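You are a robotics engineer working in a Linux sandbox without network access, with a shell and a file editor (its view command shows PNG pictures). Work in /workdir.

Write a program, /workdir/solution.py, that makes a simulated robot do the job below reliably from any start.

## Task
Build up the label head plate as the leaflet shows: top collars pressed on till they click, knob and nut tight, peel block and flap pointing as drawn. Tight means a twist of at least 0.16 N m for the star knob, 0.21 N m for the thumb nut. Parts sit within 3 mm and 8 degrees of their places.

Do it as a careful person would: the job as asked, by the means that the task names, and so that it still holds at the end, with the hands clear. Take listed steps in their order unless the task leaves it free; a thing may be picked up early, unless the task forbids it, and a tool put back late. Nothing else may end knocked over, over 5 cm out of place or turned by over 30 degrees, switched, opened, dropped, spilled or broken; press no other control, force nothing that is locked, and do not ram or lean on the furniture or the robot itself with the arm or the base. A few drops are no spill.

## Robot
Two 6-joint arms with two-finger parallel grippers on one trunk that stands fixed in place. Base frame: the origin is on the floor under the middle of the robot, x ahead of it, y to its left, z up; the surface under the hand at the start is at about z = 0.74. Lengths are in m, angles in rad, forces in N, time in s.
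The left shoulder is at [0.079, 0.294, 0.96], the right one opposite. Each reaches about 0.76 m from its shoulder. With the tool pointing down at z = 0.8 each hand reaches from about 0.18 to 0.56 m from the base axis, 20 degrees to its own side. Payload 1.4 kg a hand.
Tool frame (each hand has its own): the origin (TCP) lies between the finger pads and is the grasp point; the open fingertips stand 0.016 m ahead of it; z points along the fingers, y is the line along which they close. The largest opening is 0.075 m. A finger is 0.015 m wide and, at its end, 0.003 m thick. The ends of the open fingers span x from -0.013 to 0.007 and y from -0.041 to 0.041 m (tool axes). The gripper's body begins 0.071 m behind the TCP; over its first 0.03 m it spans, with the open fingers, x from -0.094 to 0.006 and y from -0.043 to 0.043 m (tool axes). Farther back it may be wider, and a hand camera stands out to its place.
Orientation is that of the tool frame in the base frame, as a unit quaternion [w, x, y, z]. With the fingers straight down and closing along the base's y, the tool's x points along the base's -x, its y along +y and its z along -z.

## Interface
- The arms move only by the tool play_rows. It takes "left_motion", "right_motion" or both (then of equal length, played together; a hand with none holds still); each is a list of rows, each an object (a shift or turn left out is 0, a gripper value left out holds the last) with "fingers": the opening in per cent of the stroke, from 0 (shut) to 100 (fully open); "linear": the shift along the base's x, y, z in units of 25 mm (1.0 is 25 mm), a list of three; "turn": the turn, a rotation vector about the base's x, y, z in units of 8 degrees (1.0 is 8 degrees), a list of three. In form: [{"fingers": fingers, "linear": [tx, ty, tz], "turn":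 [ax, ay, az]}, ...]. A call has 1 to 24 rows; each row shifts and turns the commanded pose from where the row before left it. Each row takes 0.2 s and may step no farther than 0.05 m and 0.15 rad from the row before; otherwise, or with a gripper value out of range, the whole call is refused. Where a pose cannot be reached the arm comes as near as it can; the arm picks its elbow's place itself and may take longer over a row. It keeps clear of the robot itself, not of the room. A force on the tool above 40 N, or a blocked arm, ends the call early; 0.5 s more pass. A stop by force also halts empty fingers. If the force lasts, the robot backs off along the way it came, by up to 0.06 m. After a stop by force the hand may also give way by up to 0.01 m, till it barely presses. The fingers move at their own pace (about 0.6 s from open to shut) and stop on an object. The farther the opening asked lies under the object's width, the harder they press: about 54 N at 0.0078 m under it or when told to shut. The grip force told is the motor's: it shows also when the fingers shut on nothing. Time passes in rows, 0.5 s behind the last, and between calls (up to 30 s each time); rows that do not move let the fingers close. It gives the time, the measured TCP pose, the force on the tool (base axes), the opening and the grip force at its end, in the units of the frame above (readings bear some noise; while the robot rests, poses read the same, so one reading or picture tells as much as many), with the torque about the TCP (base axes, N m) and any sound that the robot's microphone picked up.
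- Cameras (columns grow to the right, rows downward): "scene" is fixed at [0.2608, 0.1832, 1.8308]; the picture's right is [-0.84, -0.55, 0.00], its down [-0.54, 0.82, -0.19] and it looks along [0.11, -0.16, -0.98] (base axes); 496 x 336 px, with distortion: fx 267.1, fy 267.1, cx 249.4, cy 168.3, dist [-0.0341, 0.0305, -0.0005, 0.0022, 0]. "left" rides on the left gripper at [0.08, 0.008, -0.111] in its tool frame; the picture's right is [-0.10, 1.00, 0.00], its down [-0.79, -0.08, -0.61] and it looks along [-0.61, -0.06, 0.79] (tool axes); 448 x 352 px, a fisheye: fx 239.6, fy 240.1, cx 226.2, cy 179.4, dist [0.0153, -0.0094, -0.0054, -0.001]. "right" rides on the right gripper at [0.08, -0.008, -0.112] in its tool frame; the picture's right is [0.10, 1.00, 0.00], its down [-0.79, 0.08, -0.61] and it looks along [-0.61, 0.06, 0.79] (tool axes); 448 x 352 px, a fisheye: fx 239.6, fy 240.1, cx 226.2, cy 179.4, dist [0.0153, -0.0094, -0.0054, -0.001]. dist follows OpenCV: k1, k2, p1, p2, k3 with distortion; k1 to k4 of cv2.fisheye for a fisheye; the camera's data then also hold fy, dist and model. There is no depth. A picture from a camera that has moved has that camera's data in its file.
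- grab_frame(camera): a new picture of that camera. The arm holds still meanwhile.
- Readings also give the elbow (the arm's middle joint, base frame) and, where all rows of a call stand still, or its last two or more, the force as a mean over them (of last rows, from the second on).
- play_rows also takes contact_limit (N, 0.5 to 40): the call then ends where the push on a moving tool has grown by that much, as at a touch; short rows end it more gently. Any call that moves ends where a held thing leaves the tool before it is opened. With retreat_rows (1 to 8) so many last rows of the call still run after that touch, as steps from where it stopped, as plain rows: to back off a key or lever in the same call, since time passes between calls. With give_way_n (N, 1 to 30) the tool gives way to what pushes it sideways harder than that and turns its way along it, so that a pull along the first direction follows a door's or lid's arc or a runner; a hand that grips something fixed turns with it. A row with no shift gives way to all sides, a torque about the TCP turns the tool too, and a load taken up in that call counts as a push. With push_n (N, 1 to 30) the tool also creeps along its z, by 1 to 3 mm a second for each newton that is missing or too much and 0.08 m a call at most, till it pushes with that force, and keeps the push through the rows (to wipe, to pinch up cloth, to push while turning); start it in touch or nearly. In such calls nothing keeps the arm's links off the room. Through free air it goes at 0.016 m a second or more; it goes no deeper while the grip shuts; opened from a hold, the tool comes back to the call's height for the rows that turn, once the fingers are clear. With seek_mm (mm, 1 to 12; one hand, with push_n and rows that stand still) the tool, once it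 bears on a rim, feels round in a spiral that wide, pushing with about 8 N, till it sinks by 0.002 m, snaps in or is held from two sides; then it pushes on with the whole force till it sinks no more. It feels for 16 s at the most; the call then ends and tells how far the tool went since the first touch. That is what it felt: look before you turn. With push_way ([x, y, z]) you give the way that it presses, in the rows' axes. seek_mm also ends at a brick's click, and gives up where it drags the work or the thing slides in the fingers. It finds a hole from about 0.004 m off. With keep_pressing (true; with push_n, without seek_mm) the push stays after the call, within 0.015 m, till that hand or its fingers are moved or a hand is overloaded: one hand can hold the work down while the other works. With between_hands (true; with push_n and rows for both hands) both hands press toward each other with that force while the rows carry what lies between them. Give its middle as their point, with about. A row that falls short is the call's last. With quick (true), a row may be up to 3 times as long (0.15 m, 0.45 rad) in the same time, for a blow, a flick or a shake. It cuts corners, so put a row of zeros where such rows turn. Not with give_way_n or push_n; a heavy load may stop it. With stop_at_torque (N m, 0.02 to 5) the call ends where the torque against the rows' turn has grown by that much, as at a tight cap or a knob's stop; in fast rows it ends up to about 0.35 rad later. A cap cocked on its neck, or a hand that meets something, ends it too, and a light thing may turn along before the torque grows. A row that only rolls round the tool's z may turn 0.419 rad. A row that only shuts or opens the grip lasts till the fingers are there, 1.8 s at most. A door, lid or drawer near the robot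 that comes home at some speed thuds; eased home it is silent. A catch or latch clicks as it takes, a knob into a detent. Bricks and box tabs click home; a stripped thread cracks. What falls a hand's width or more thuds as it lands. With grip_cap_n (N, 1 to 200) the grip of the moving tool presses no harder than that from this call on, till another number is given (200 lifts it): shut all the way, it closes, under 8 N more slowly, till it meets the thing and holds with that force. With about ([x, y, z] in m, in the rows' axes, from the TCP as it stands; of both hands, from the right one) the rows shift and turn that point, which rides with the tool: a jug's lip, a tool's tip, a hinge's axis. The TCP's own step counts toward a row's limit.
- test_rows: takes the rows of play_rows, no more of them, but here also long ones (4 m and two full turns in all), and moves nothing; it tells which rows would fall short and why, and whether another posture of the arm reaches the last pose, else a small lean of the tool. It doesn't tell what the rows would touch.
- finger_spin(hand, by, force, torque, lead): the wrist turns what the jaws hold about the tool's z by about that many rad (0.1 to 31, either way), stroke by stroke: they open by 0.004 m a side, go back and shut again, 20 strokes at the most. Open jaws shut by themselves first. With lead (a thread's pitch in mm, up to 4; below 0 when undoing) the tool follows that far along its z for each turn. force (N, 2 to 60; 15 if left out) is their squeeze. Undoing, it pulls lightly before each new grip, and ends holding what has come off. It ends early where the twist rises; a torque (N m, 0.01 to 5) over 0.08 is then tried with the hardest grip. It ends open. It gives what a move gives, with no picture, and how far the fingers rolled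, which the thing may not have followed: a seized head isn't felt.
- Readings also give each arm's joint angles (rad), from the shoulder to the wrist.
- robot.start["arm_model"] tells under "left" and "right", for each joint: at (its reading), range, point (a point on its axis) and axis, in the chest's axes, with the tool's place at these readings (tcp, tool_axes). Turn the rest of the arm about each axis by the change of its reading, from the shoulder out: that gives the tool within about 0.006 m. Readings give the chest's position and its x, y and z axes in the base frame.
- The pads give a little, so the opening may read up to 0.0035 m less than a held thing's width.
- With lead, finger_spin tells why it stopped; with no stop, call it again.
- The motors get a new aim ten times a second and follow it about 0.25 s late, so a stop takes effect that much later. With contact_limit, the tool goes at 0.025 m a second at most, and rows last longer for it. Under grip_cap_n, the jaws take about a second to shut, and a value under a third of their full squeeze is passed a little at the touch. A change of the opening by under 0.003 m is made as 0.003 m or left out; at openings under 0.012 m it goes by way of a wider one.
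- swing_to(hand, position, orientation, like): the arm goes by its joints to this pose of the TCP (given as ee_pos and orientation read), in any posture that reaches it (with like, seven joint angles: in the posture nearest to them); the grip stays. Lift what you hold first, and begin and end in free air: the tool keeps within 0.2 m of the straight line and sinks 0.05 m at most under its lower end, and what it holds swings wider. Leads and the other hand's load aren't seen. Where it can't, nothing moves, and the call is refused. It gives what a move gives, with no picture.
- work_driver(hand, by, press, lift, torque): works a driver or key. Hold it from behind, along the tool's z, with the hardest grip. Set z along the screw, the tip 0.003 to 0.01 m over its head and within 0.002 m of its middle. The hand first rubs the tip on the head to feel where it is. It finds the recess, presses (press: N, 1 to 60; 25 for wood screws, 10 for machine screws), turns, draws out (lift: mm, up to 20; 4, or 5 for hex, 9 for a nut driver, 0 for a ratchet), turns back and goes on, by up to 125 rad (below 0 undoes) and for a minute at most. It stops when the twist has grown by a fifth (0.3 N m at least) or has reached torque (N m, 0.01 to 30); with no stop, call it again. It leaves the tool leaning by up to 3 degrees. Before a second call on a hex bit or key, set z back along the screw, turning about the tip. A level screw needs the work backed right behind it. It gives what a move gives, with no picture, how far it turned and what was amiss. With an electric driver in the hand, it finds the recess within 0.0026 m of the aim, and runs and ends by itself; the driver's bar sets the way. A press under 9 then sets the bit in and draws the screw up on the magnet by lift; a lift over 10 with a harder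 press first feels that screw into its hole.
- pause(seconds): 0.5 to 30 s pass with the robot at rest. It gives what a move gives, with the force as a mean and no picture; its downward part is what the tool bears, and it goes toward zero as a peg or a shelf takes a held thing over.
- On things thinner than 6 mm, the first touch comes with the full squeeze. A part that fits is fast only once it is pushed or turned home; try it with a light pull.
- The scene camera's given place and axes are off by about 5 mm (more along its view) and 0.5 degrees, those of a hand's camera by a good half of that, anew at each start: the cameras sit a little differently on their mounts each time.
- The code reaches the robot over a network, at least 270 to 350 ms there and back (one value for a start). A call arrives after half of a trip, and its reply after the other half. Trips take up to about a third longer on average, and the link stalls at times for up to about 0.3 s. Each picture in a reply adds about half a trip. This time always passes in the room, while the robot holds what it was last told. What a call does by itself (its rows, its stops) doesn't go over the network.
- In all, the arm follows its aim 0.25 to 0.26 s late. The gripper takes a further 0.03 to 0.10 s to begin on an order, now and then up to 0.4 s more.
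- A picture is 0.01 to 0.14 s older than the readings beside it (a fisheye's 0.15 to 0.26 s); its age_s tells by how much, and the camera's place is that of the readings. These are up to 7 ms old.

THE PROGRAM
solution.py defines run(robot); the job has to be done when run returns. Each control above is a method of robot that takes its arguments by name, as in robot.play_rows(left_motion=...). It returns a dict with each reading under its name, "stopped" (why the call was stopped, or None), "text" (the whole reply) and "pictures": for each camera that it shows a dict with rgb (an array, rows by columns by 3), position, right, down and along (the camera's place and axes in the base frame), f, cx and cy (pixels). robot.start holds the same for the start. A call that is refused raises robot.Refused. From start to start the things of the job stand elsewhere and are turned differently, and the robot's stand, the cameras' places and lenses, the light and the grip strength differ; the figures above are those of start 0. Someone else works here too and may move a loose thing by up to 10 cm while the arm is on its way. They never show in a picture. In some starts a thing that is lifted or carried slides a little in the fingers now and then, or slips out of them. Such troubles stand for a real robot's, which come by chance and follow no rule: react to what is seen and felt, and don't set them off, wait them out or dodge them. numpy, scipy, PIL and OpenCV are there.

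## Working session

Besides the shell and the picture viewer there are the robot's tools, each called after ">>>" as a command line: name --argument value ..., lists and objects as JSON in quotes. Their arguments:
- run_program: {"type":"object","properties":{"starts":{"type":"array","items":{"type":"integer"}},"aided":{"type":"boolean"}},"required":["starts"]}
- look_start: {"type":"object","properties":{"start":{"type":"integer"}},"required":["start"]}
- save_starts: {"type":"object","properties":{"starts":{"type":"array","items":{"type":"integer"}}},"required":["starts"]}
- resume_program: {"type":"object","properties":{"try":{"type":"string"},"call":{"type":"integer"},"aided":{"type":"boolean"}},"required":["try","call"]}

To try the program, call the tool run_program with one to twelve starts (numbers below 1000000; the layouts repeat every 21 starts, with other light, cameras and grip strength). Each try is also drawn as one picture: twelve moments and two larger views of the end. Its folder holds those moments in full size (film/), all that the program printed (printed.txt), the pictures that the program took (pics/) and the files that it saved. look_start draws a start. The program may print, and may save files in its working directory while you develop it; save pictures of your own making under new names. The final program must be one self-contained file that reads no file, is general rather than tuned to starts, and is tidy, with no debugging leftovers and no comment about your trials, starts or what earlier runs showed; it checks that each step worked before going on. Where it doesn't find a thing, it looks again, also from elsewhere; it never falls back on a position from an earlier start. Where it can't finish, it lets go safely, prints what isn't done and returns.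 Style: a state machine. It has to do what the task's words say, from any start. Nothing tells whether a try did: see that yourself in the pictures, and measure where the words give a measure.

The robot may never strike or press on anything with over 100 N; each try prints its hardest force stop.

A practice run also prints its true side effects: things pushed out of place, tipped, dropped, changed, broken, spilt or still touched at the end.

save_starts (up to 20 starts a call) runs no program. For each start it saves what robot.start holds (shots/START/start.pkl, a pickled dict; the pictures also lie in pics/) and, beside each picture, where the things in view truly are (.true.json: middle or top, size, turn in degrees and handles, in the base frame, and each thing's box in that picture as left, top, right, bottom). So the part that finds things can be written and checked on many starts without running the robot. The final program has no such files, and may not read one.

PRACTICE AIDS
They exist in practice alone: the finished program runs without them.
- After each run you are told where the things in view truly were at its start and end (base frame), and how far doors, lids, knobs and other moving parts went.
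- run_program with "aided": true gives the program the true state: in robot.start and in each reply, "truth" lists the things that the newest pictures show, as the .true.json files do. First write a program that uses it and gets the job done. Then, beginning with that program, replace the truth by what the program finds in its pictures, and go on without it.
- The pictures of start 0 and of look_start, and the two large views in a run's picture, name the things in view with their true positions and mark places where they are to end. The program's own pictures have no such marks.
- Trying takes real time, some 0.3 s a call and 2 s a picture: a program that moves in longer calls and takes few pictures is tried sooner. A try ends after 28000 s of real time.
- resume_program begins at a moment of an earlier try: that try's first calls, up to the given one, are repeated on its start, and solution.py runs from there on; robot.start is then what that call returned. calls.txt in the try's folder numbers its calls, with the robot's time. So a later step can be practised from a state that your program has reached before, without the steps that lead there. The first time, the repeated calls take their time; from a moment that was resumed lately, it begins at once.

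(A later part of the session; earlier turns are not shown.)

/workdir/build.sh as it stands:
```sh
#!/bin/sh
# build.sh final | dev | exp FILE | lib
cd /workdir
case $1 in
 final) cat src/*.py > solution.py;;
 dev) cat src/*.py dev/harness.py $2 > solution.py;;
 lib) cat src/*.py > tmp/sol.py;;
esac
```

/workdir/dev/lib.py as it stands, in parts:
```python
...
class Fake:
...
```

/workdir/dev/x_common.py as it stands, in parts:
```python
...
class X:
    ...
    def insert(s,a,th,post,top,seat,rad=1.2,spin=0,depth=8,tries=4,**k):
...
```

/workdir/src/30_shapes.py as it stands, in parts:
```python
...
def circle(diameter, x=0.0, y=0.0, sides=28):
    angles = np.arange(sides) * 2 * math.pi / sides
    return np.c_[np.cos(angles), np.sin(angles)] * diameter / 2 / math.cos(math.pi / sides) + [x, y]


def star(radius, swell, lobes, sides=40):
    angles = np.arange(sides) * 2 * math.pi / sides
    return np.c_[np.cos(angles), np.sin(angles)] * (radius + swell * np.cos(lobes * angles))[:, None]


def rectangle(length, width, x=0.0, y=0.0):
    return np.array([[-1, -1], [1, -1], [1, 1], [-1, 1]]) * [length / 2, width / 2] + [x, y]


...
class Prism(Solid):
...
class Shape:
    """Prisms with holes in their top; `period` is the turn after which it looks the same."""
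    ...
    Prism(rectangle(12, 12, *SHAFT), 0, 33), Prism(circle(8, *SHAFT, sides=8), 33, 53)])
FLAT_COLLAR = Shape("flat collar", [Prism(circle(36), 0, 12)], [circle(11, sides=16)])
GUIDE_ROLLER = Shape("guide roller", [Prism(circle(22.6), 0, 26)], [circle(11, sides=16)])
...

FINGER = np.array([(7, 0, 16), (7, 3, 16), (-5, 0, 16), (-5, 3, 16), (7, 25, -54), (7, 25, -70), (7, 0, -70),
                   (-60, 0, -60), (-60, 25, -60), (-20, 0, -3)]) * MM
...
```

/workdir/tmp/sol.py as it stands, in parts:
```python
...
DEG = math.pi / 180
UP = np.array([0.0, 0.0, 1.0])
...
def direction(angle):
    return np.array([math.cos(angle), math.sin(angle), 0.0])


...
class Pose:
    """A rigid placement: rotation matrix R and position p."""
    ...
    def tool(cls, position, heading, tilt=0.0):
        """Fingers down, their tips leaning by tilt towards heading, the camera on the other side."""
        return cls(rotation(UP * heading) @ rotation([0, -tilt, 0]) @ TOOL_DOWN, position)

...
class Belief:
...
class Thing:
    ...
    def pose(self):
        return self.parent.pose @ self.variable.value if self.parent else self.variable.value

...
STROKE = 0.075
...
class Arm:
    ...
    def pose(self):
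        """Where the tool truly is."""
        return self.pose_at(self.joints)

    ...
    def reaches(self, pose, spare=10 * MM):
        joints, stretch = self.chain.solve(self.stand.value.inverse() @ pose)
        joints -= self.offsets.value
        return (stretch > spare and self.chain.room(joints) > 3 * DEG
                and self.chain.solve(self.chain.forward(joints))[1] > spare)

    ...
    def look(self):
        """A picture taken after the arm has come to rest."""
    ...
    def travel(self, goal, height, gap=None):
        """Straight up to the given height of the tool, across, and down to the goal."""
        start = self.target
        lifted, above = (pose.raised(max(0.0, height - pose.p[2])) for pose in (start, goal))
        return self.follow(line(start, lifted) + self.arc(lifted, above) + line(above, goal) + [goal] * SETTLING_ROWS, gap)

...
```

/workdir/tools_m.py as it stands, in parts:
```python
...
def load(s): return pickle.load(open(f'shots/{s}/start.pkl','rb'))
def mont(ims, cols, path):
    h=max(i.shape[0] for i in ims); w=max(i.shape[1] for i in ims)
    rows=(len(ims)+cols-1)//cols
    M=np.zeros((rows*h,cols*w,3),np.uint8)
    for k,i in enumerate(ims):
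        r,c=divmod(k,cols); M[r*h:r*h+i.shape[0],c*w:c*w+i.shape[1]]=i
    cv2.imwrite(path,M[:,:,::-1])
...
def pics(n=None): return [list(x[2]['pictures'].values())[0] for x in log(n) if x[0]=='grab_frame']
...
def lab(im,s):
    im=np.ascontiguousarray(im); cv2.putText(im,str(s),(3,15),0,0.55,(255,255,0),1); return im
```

View /workdir/tmp/a.png

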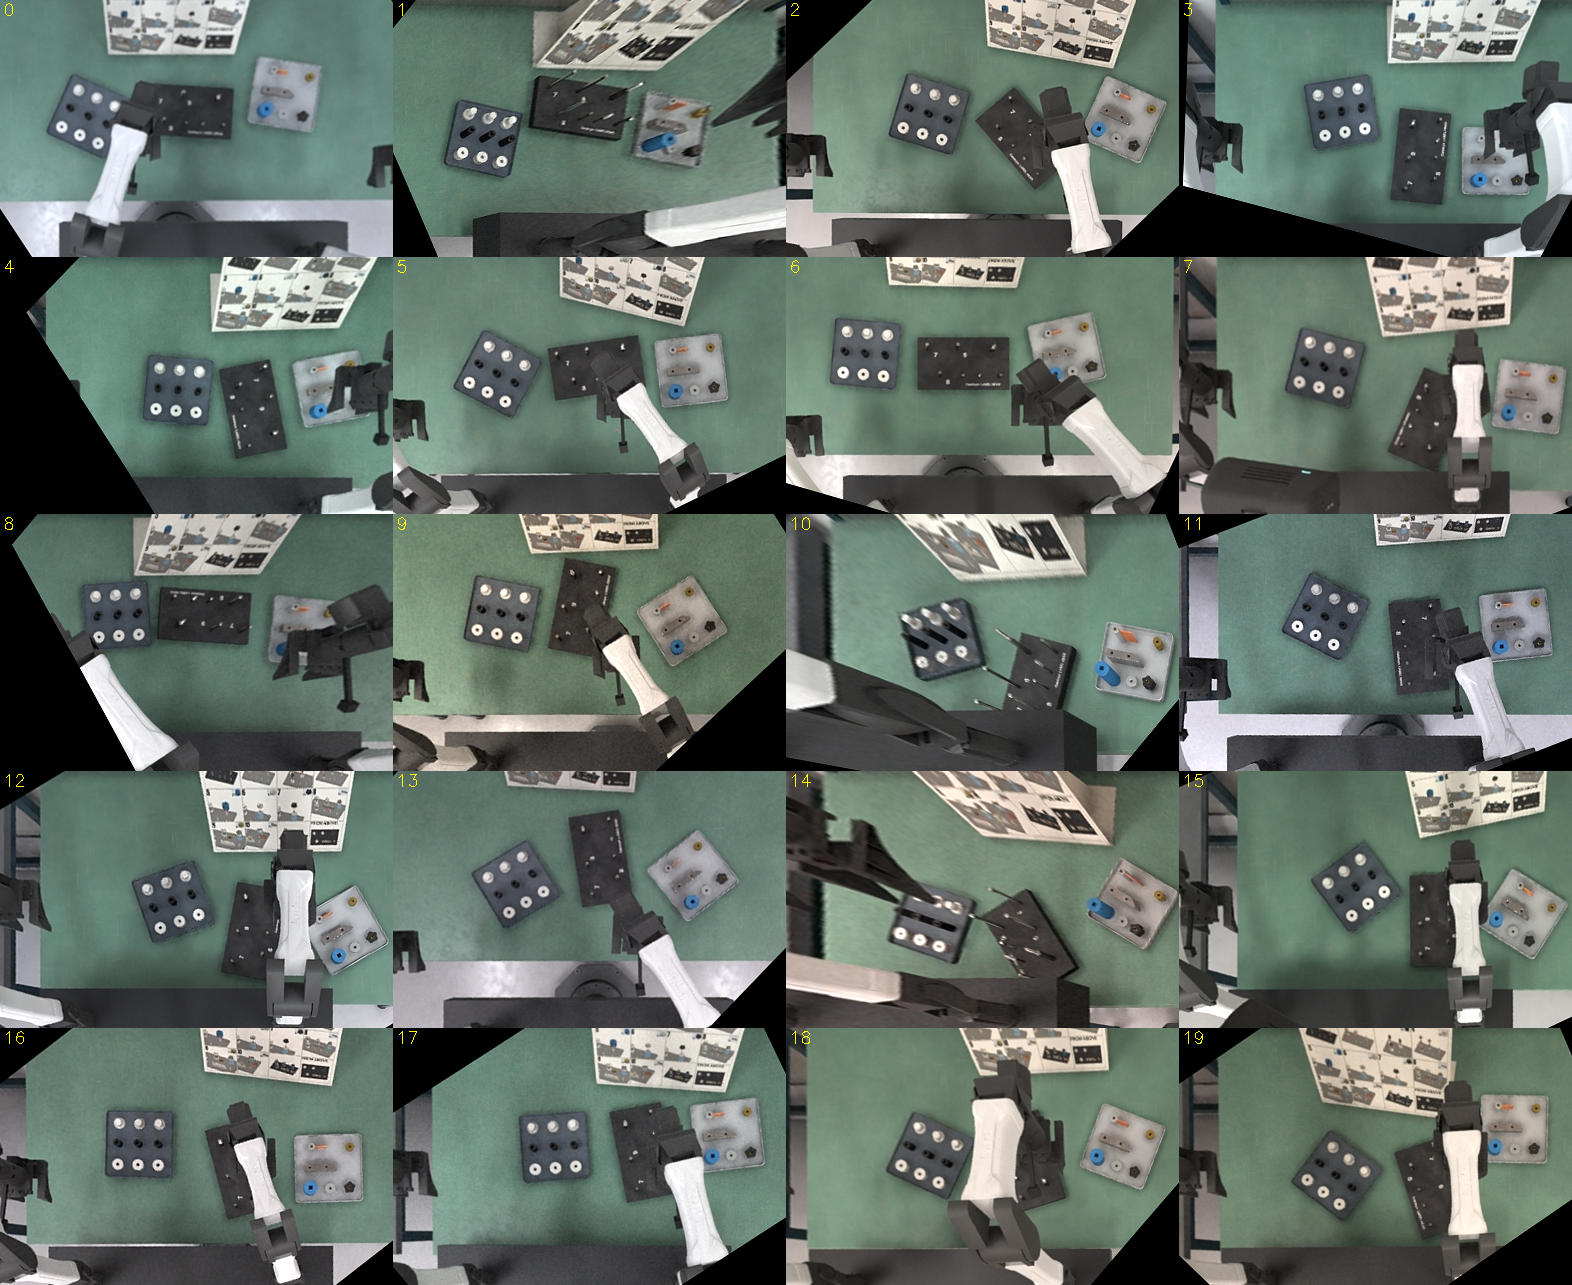

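```bash
cd /workdir; cat dev/e_survey.py; cat > tmp/m.py <<'E'
import sys; sys.path.insert(0,'.')
import tools_m as M, numpy as np, cv2
P=M.pics(12); print(len(P))
M.mont([M.lab(p['rgb'],i) for i,p in enumerate(P[:20])],4,'tmp/a.png')
E
python3 tmp/m.py; cat tmp/c3.txt
```

```text
def main(r):
    B=Belief(); arms={s:Arm(r,s,B) for s in('left','right')}
    def park(a):
        sg=1 if a.side=='left' else -1
        a.travel(Pose.tool(a.chain.base*[1,1,0]+direction(sg*65*DEG)*0.28+UP*0.96,sg*65*DEG),0.96)
    park(arms['left'])
    for side in('right','left'):
        a=arms[side]; sg=1 if side=='left' else -1
        for az,rad,z,tilt in [(25,.26,.9,-15),(25,.43,.92,5),(0,.47,.92,12),(0,.32,.92,-5),(-30,.26,.9,-15),(-25,.46,.92,10),(-48,.46,.92,10),(-50,.34,.92,-3)]:
            g=Pose.tool(a.chain.base*[1,1,0]+direction(sg*az*DEG)*rad+UP*z,sg*az*DEG,tilt*DEG)
            if not a.reaches(g): print('unreach',side,az,rad); continue
            rep=a.travel(g,0.9); v=a.look()
            if rep['stopped'] or np.linalg.norm(a.pose.p-g.p)>0.01: print(side,az,rad,rep['stopped'],(a.pose.p-g.p)*1000)
        park(a)
16
numpy/lib/_nanfunctions_impl.py:1214: RuntimeWarning: Mean of empty slice
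  return np.nanmean(a, axis, out=out, keepdims=keepdims)
flat (36, 0, 10.6) score 0.748 q 0.89 held 1.4+-0.1 1.5+-0.6 1.1+-1.0 free 1.5
flat (36, 0.4, 10.6) score 0.748 q 0.88 held -0.1+-0.1 -0.2+-0.6 -0.5+-1.1 free 0.3
flat (36.3, 0.6, 10.6) score 0.756 q 0.89 held 0.2+-0.1 -0.0+-0.6 -0.2+-1.1 free 0.7
flat (36.6, 0.8, 10.4) score 0.758 q 0.91 held 0.4+-0.1 0.2+-0.6 0.1+-1.2 free 1.0
guide (22.6, 0, 10.6) score 0.653 q 0.75 held 0.7+-0.9 1.5+-0.9 free 1.1
guide (23, 0.4, 10.6) score 0.645 q 0.76 held 0.3+-0.8 0.7+-0.8 free 1.2
guide (23, 0.8, 10.6) score 0.602 q 0.73 held -1.5+-0.7 -1.2+-0.4 free -0.3
guide (23.4, 0.8, 10.6) score 0.597 q 0.75 held -0.1+-0.6 0.0+-0.7 free 1.3
clip (36, 0, 5, 22, 0.6, 19) score 0.508 q 0.62 held 0.5+-0.6 -0.9+-0.5 free -0.6
clip (36.3, 0.4, 5, 22.3, 0.6, 19) score 0.489 q 0.59 held 0.9+-0.7 -0.8+-0.4 free -0.4
clip (36.6, 0.4, 5, 22.4, 0.8, 18.5) score 0.518 q 0.63 held -0.1+-0.8 -2.0+-0.6 free 0.5
clip (36.3, 0.3, 5, 22, 0.6, 18.5) score 0.523 q 0.63 held -0.6+-0.8 -2.5+-0.5 free -0.5
drive (44, 0, 13) score 0.711 q 0.83 held 0.3+-0.4 -0.0+-0.4 0.3+-0.4 0.4+-0.7 free -0.8
drive (44, 0.3, 13) score 0.709 q 0.81 held -0.4+-0.4 -0.7+-0.4 -0.3+-0.4 -0.2+-0.7 free -1.4
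drive (44.3, 0.5, 13) score 0.714 q 0.80 held -0.1+-0.4 -0.4+-0.4 -0.0+-0.4 0.1+-0.7 free -0.9
drive (44.5, 0.8, 13) score 0.694 q 0.79 held -0.3+-0.4 -0.5+-0.4 -0.1+-0.4 0.0+-0.7 free -0.6
clamp (34, 0.5, 8.8) score 0.615 q 0.77 held 0.0+-0.7 -0.7+-0.6 0.0+-0.7 -1.2+-0.8 -1.4+-0.3 free -1.1
clamp (34, 0.8, 8.8) score 0.606 q 0.76 held -1.1+-0.8 -1.7+-0.6 -0.9+-0.7 -2.0+-1.1 -2.5+-0.4 free -1.2
clamp (34.3, 0.8, 8.8) score 0.621 q 0.78 held 0.0+-0.7 -0.6+-0.6 0.1+-0.8 -1.0+-1.1 -1.4+-0.4 free -0.1
clamp (34.3, 1, 8.8) score 0.614 q 0.77 held -0.7+-0.7 -1.3+-0.7 -0.6+-0.7 -1.5+-1.1 -2.2+-0.4 free -0.1
star (17, 2, 8, 0.35, 11.3) score 0.617 q 0.73 held 1.0+-0.3 1.0+-0.6 0.9+-0.3 0.1+-0.5 free 0.5
star (17, 2, 7.5, 0.5, 11.3) score 0.587 q 0.70 held 1.2+-0.2 1.2+-0.6 1.1+-0.3 0.3+-0.6 free 0.7
star (17, 2, 8, 0.6, 11.3) score 0.606 q 0.74 held -0.0+-0.5 -0.1+-0.5 0.0+-0.4 -0.8+-0.6 free -0.5
thumb (27, 6, 0, 9, 16) score 0.619 q 0.76 held -1.4+-0.9 free -0.9
thumb (27, 6, 0.4, 9, 16) score 0.611 q 0.75 held -2.9+-1.0 free -2.7
thumb (27.5, 6, 0.5, 9, 16) score 0.615 q 0.75 held -1.3+-0.8 free -1.0
thumb (27, 7, 0.3, 8.6, 16) score 0.622 q 0.79 held -3.6+-0.9 free -3.6
flap (22, 0.5, 8.5, 50.5, 3, 1, 25) score 0.668 q 0.81 held 0.4+-0.1 free nan
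flap (21.8, 0.5, 8.45, 50.85, 3, 1.4, 24.4) score 0.671 q 0.80 held -0.3+-0.1 free nan
peel (-18, 89.3, -6, 67.6, 24.3, 8.4, 0) score 0.703 q 0.85 held -0.8+-0.4 -0.8+-0.4 free -1.0
peel (-18, 89.5, -6, 68, 24.5, 8.4, 0) score 0.712 q 0.86 held -0.3+-0.4 -0.3+-0.3 free -0.3
```

View /workdir/tmp/a.png

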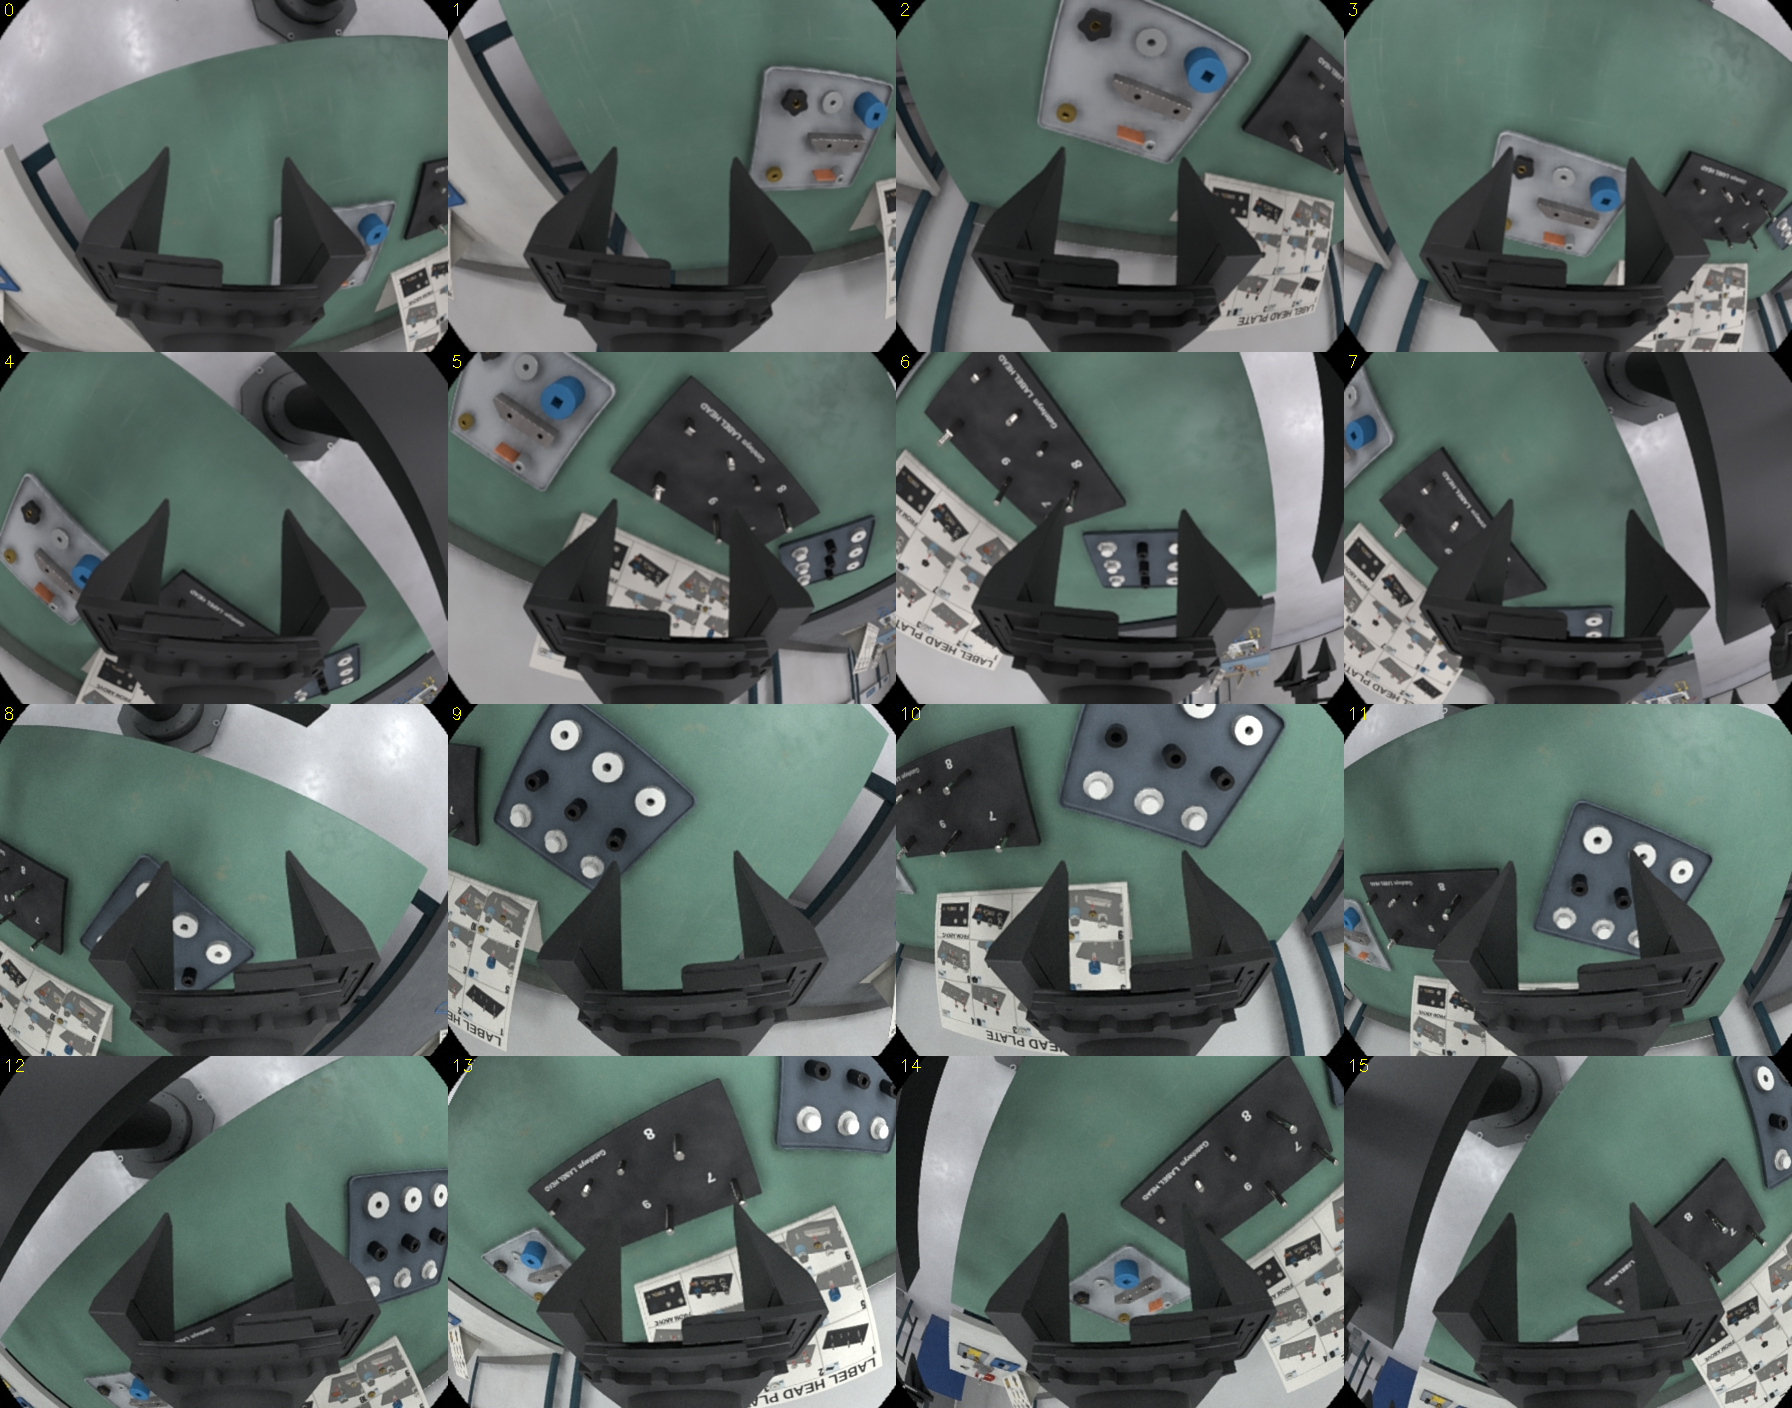

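```bash
cd /workdir; python3 - <<'E'
s=open('src/30_shapes.py').read()
a=s.index('FLAT_COLLAR ='); b=s.index('FINGER = ')
s=s[:a]+'''FLAT_COLLAR = Shape("flat collar", [Prism(circle(36.2), 0, 12, bevel=0.5)], [circle(10.6, sides=16)])
GUIDE_ROLLER = Shape("guide roller", [Prism(circle(23), 0, 26, bevel=0.5)], [circle(10.6, sides=16)])
CLIP_COLLAR = Shape("clip-on collar", [Prism(circle(36), 0, 5), Prism(circle(22), 5, 19, bevel=0.6)])
DRIVE_ROLLER = Shape("drive roller", [Prism(circle(44), 0, 34)], [rectangle(13, 13)], period=90)
CLAMP_DISC = Shape("clamp disc", [Prism(circle(34.3), 0, 9, bevel=0.65)], [circle(8.8, sides=16)])
STAR_KNOB = Shape("star knob", [Prism(circle(14), 0, 8), Prism(star(17, 2, 5), 8, 19, bevel=0.55)],
                  [circle(11.3, sides=16)], period=72)
PEEL_BLOCK = Shape("peel block",
                   [Prism([(-18, -12.25), (89.5, -12.25), (89.5, -6), (68, 12.25), (-18, 12.25)], 0, 18)],
                   [circle(8.4, sides=16), circle(8.4, 54, sides=16)], period=360)
THUMB_NUT = Shape("thumb nut", [Prism(circle(16), 0, 6), Prism(circle(27.3), 6, 16)], [circle(9, sides=16)])
FLAP = Shape("flap", [Prism(rectangle(40.5, 3, 30.25), 1, 25), Prism(circle(21.9), 0, 26, bevel=0.5)],
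             [rectangle(8.5, 8.5)], period=360)

'''+s[b:]
open('src/30_shapes.py','w').write(s)
E
cat > dev/e_survey.py <<'E'
def main(r):
    B=Belief(); arms={s:Arm(r,s,B) for s in('left','right')}
    def park(a):
        sg=1 if a.side=='left' else -1
        a.travel(Pose.tool(a.chain.base*[1,1,0]+direction(sg*65*DEG)*0.28+UP*0.95,sg*65*DEG),0.93,gap=STROKE)
    park(arms['left'])
    for side in('right','left'):
        a=arms[side]; sg=1 if side=='left' else -1
        for az,rad,z,tilt in [(10,.32,.95,-3),(0,.45,.97,15),(-24,.45,.97,15),(-48,.45,.97,15),(-50,.33,.95,-3),(-20,.32,.95,-3)]:
            g=Pose.tool(a.chain.base*[1,1,0]+direction(sg*az*DEG)*rad+UP*z,sg*az*DEG,tilt*DEG)
            if not a.reaches(g): print('unreach',side,az,rad); continue
            rep=a.travel(g,0.9,gap=STROKE); v=a.look()
            if rep['stopped'] or np.linalg.norm(a.pose.p-g.p)>0.012: print(side,az,rad,rep['stopped'],(a.pose.p-g.p)*1000)
        park(a)
E
./build.sh dev dev/e_survey.py; python3 - <<'E'
exec(open('dev/lib.py').read())
st=M.load(0); B=Belief(); a=Arm(Fake(st),'right',B)
for az,rad,z,tilt in [(10,.32,.95,-3),(0,.45,.97,15),(-24,.45,.97,15),(-48,.45,.97,15),(-50,.33,.95,-3),(-20,.32,.95,-3)]:
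    g=Pose.tool(a.chain.base*[1,1,0]+direction(-az*DEG)*rad+UP*z,-az*DEG,tilt*DEG); print(a.reaches(g))
for s in range(20):
    st=M.load(s); print(s,[ (np.round(st[h+'_ee_pos'],2).tolist(),np.round(st[h+'_orientation'],2).tolist()) for h in('left','right')])
print(a.chain.limits/DEG)
E
```

```text
True
True
True
True
True
True
0 [([0.34, 0.2, 0.96], [0.0, 0.0, 1.0, 0.0]), ([0.28, -0.44, 0.99], [0.0, 0.0, 1.0, -0.01])]
1 [([0.29, 0.16, 1.02], [-0.0, 0.0, 1.0, -0.0]), ([0.32, -0.1, 0.96], [-0.0, 0.0, 1.0, 0.0])]
2 [([0.29, 0.41, 0.96], [-0.0, -0.0, 1.0, 0.01]), ([0.32, -0.23, 1.02], [-0.0, 0.0, 1.0, 0.0])]
3 [([0.3, 0.4, 0.96], [-0.0, 0.0, 1.0, 0.01]), ([0.34, -0.33, 0.96], [0.0, -0.0, 1.0, 0.0])]
4 [([0.31, 0.39, 0.98], [0.0, -0.0, 1.0, 0.01]), ([0.34, -0.35, 0.96], [0.0, -0.0, 1.0, -0.0])]
5 [([0.26, 0.47, 0.96], [0.0, -0.0, 1.0, 0.01]), ([0.31, -0.11, 0.96], [-0.01, -0.0, 1.0, -0.0])]
6 [([0.23, 0.5, 0.96], [-0.0, -0.0, 1.0, 0.01]), ([0.32, -0.1, 0.96], [-0.01, -0.0, 1.0, -0.0])]
7 [([0.3, 0.39, 0.96], [-0.0, 0.0, 1.0, 0.0]), ([0.29, -0.3, 0.96], [0.0, -0.0, 1.0, 0.0])]
8 [([0.27, 0.46, 0.96], [0.0, -0.0, 1.0, 0.01]), ([0.31, -0.13, 0.96], [-0.0, -0.0, 1.0, 0.0])]
9 [([0.25, 0.48, 0.96], [-0.0, 0.0, 1.0, 0.01]), ([0.32, -0.11, 0.96], [-0.0, 0.0, 1.0, 0.0])]
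10 [([0.3, 0.38, 0.96], [-0.0, 0.0, 1.0, 0.0]), ([0.3, -0.26, 1.02], [-0.01, 0.0, 1.0, 0.0])]
11 [([0.29, 0.42, 0.96], [0.0, -0.0, 1.0, 0.01]), ([0.34, -0.2, 0.96], [-0.0, 0.0, 1.0, 0.0])]
12 [([0.31, 0.38, 0.96], [-0.0, -0.0, 1.0, 0.01]), ([0.31, -0.3, 0.96], [0.0, -0.0, 1.0, 0.0])]
13 [([0.26, 0.46, 1.0], [0.0, -0.0, 1.0, 0.01]), ([0.31, -0.13, 0.96], [0.0, -0.0, 1.0, -0.0])]
14 [([0.27, 0.02, 0.97], [0.01, 0.0, 1.0, -0.0]), ([0.29, -0.26, 0.96], [0.0, 0.0, 1.0, 0.0])]
15 [([0.31, 0.38, 0.99], [-0.0, -0.0, 1.0, 0.01]), ([0.32, -0.28, 1.0], [0.0, 0.0, 1.0, 0.0])]
16 [([0.29, 0.42, 0.96], [-0.0, -0.0, 1.0, 0.0]), ([0.35, -0.19, 0.96], [0.0, 0.0, 1.0, 0.0])]
17 [([0.3, 0.4, 0.99], [-0.0, -0.0, 1.0, 0.0]), ([0.31, -0.24, 1.0], [0.0, 0.0, 1.0, 0.0])]
18 [([0.3, 0.41, 0.96], [0.0, -0.0, 1.0, 0.0]), ([0.35, -0.28, 0.96], [0.0, 0.0, 1.0, 0.0])]
19 [([0.3, 0.39, 0.96], [-0.0, -0.0, 1.0, 0.0]), ([0.33, -0.28, 1.02], [-0.0, 0.0, 1.0, 0.0])]
[[-148.  173.]
 [ -88.  118.]
 [   2.  175.]
 [ -88.   88.]
 [   2.  178.]
 [-118.  118.]]
```

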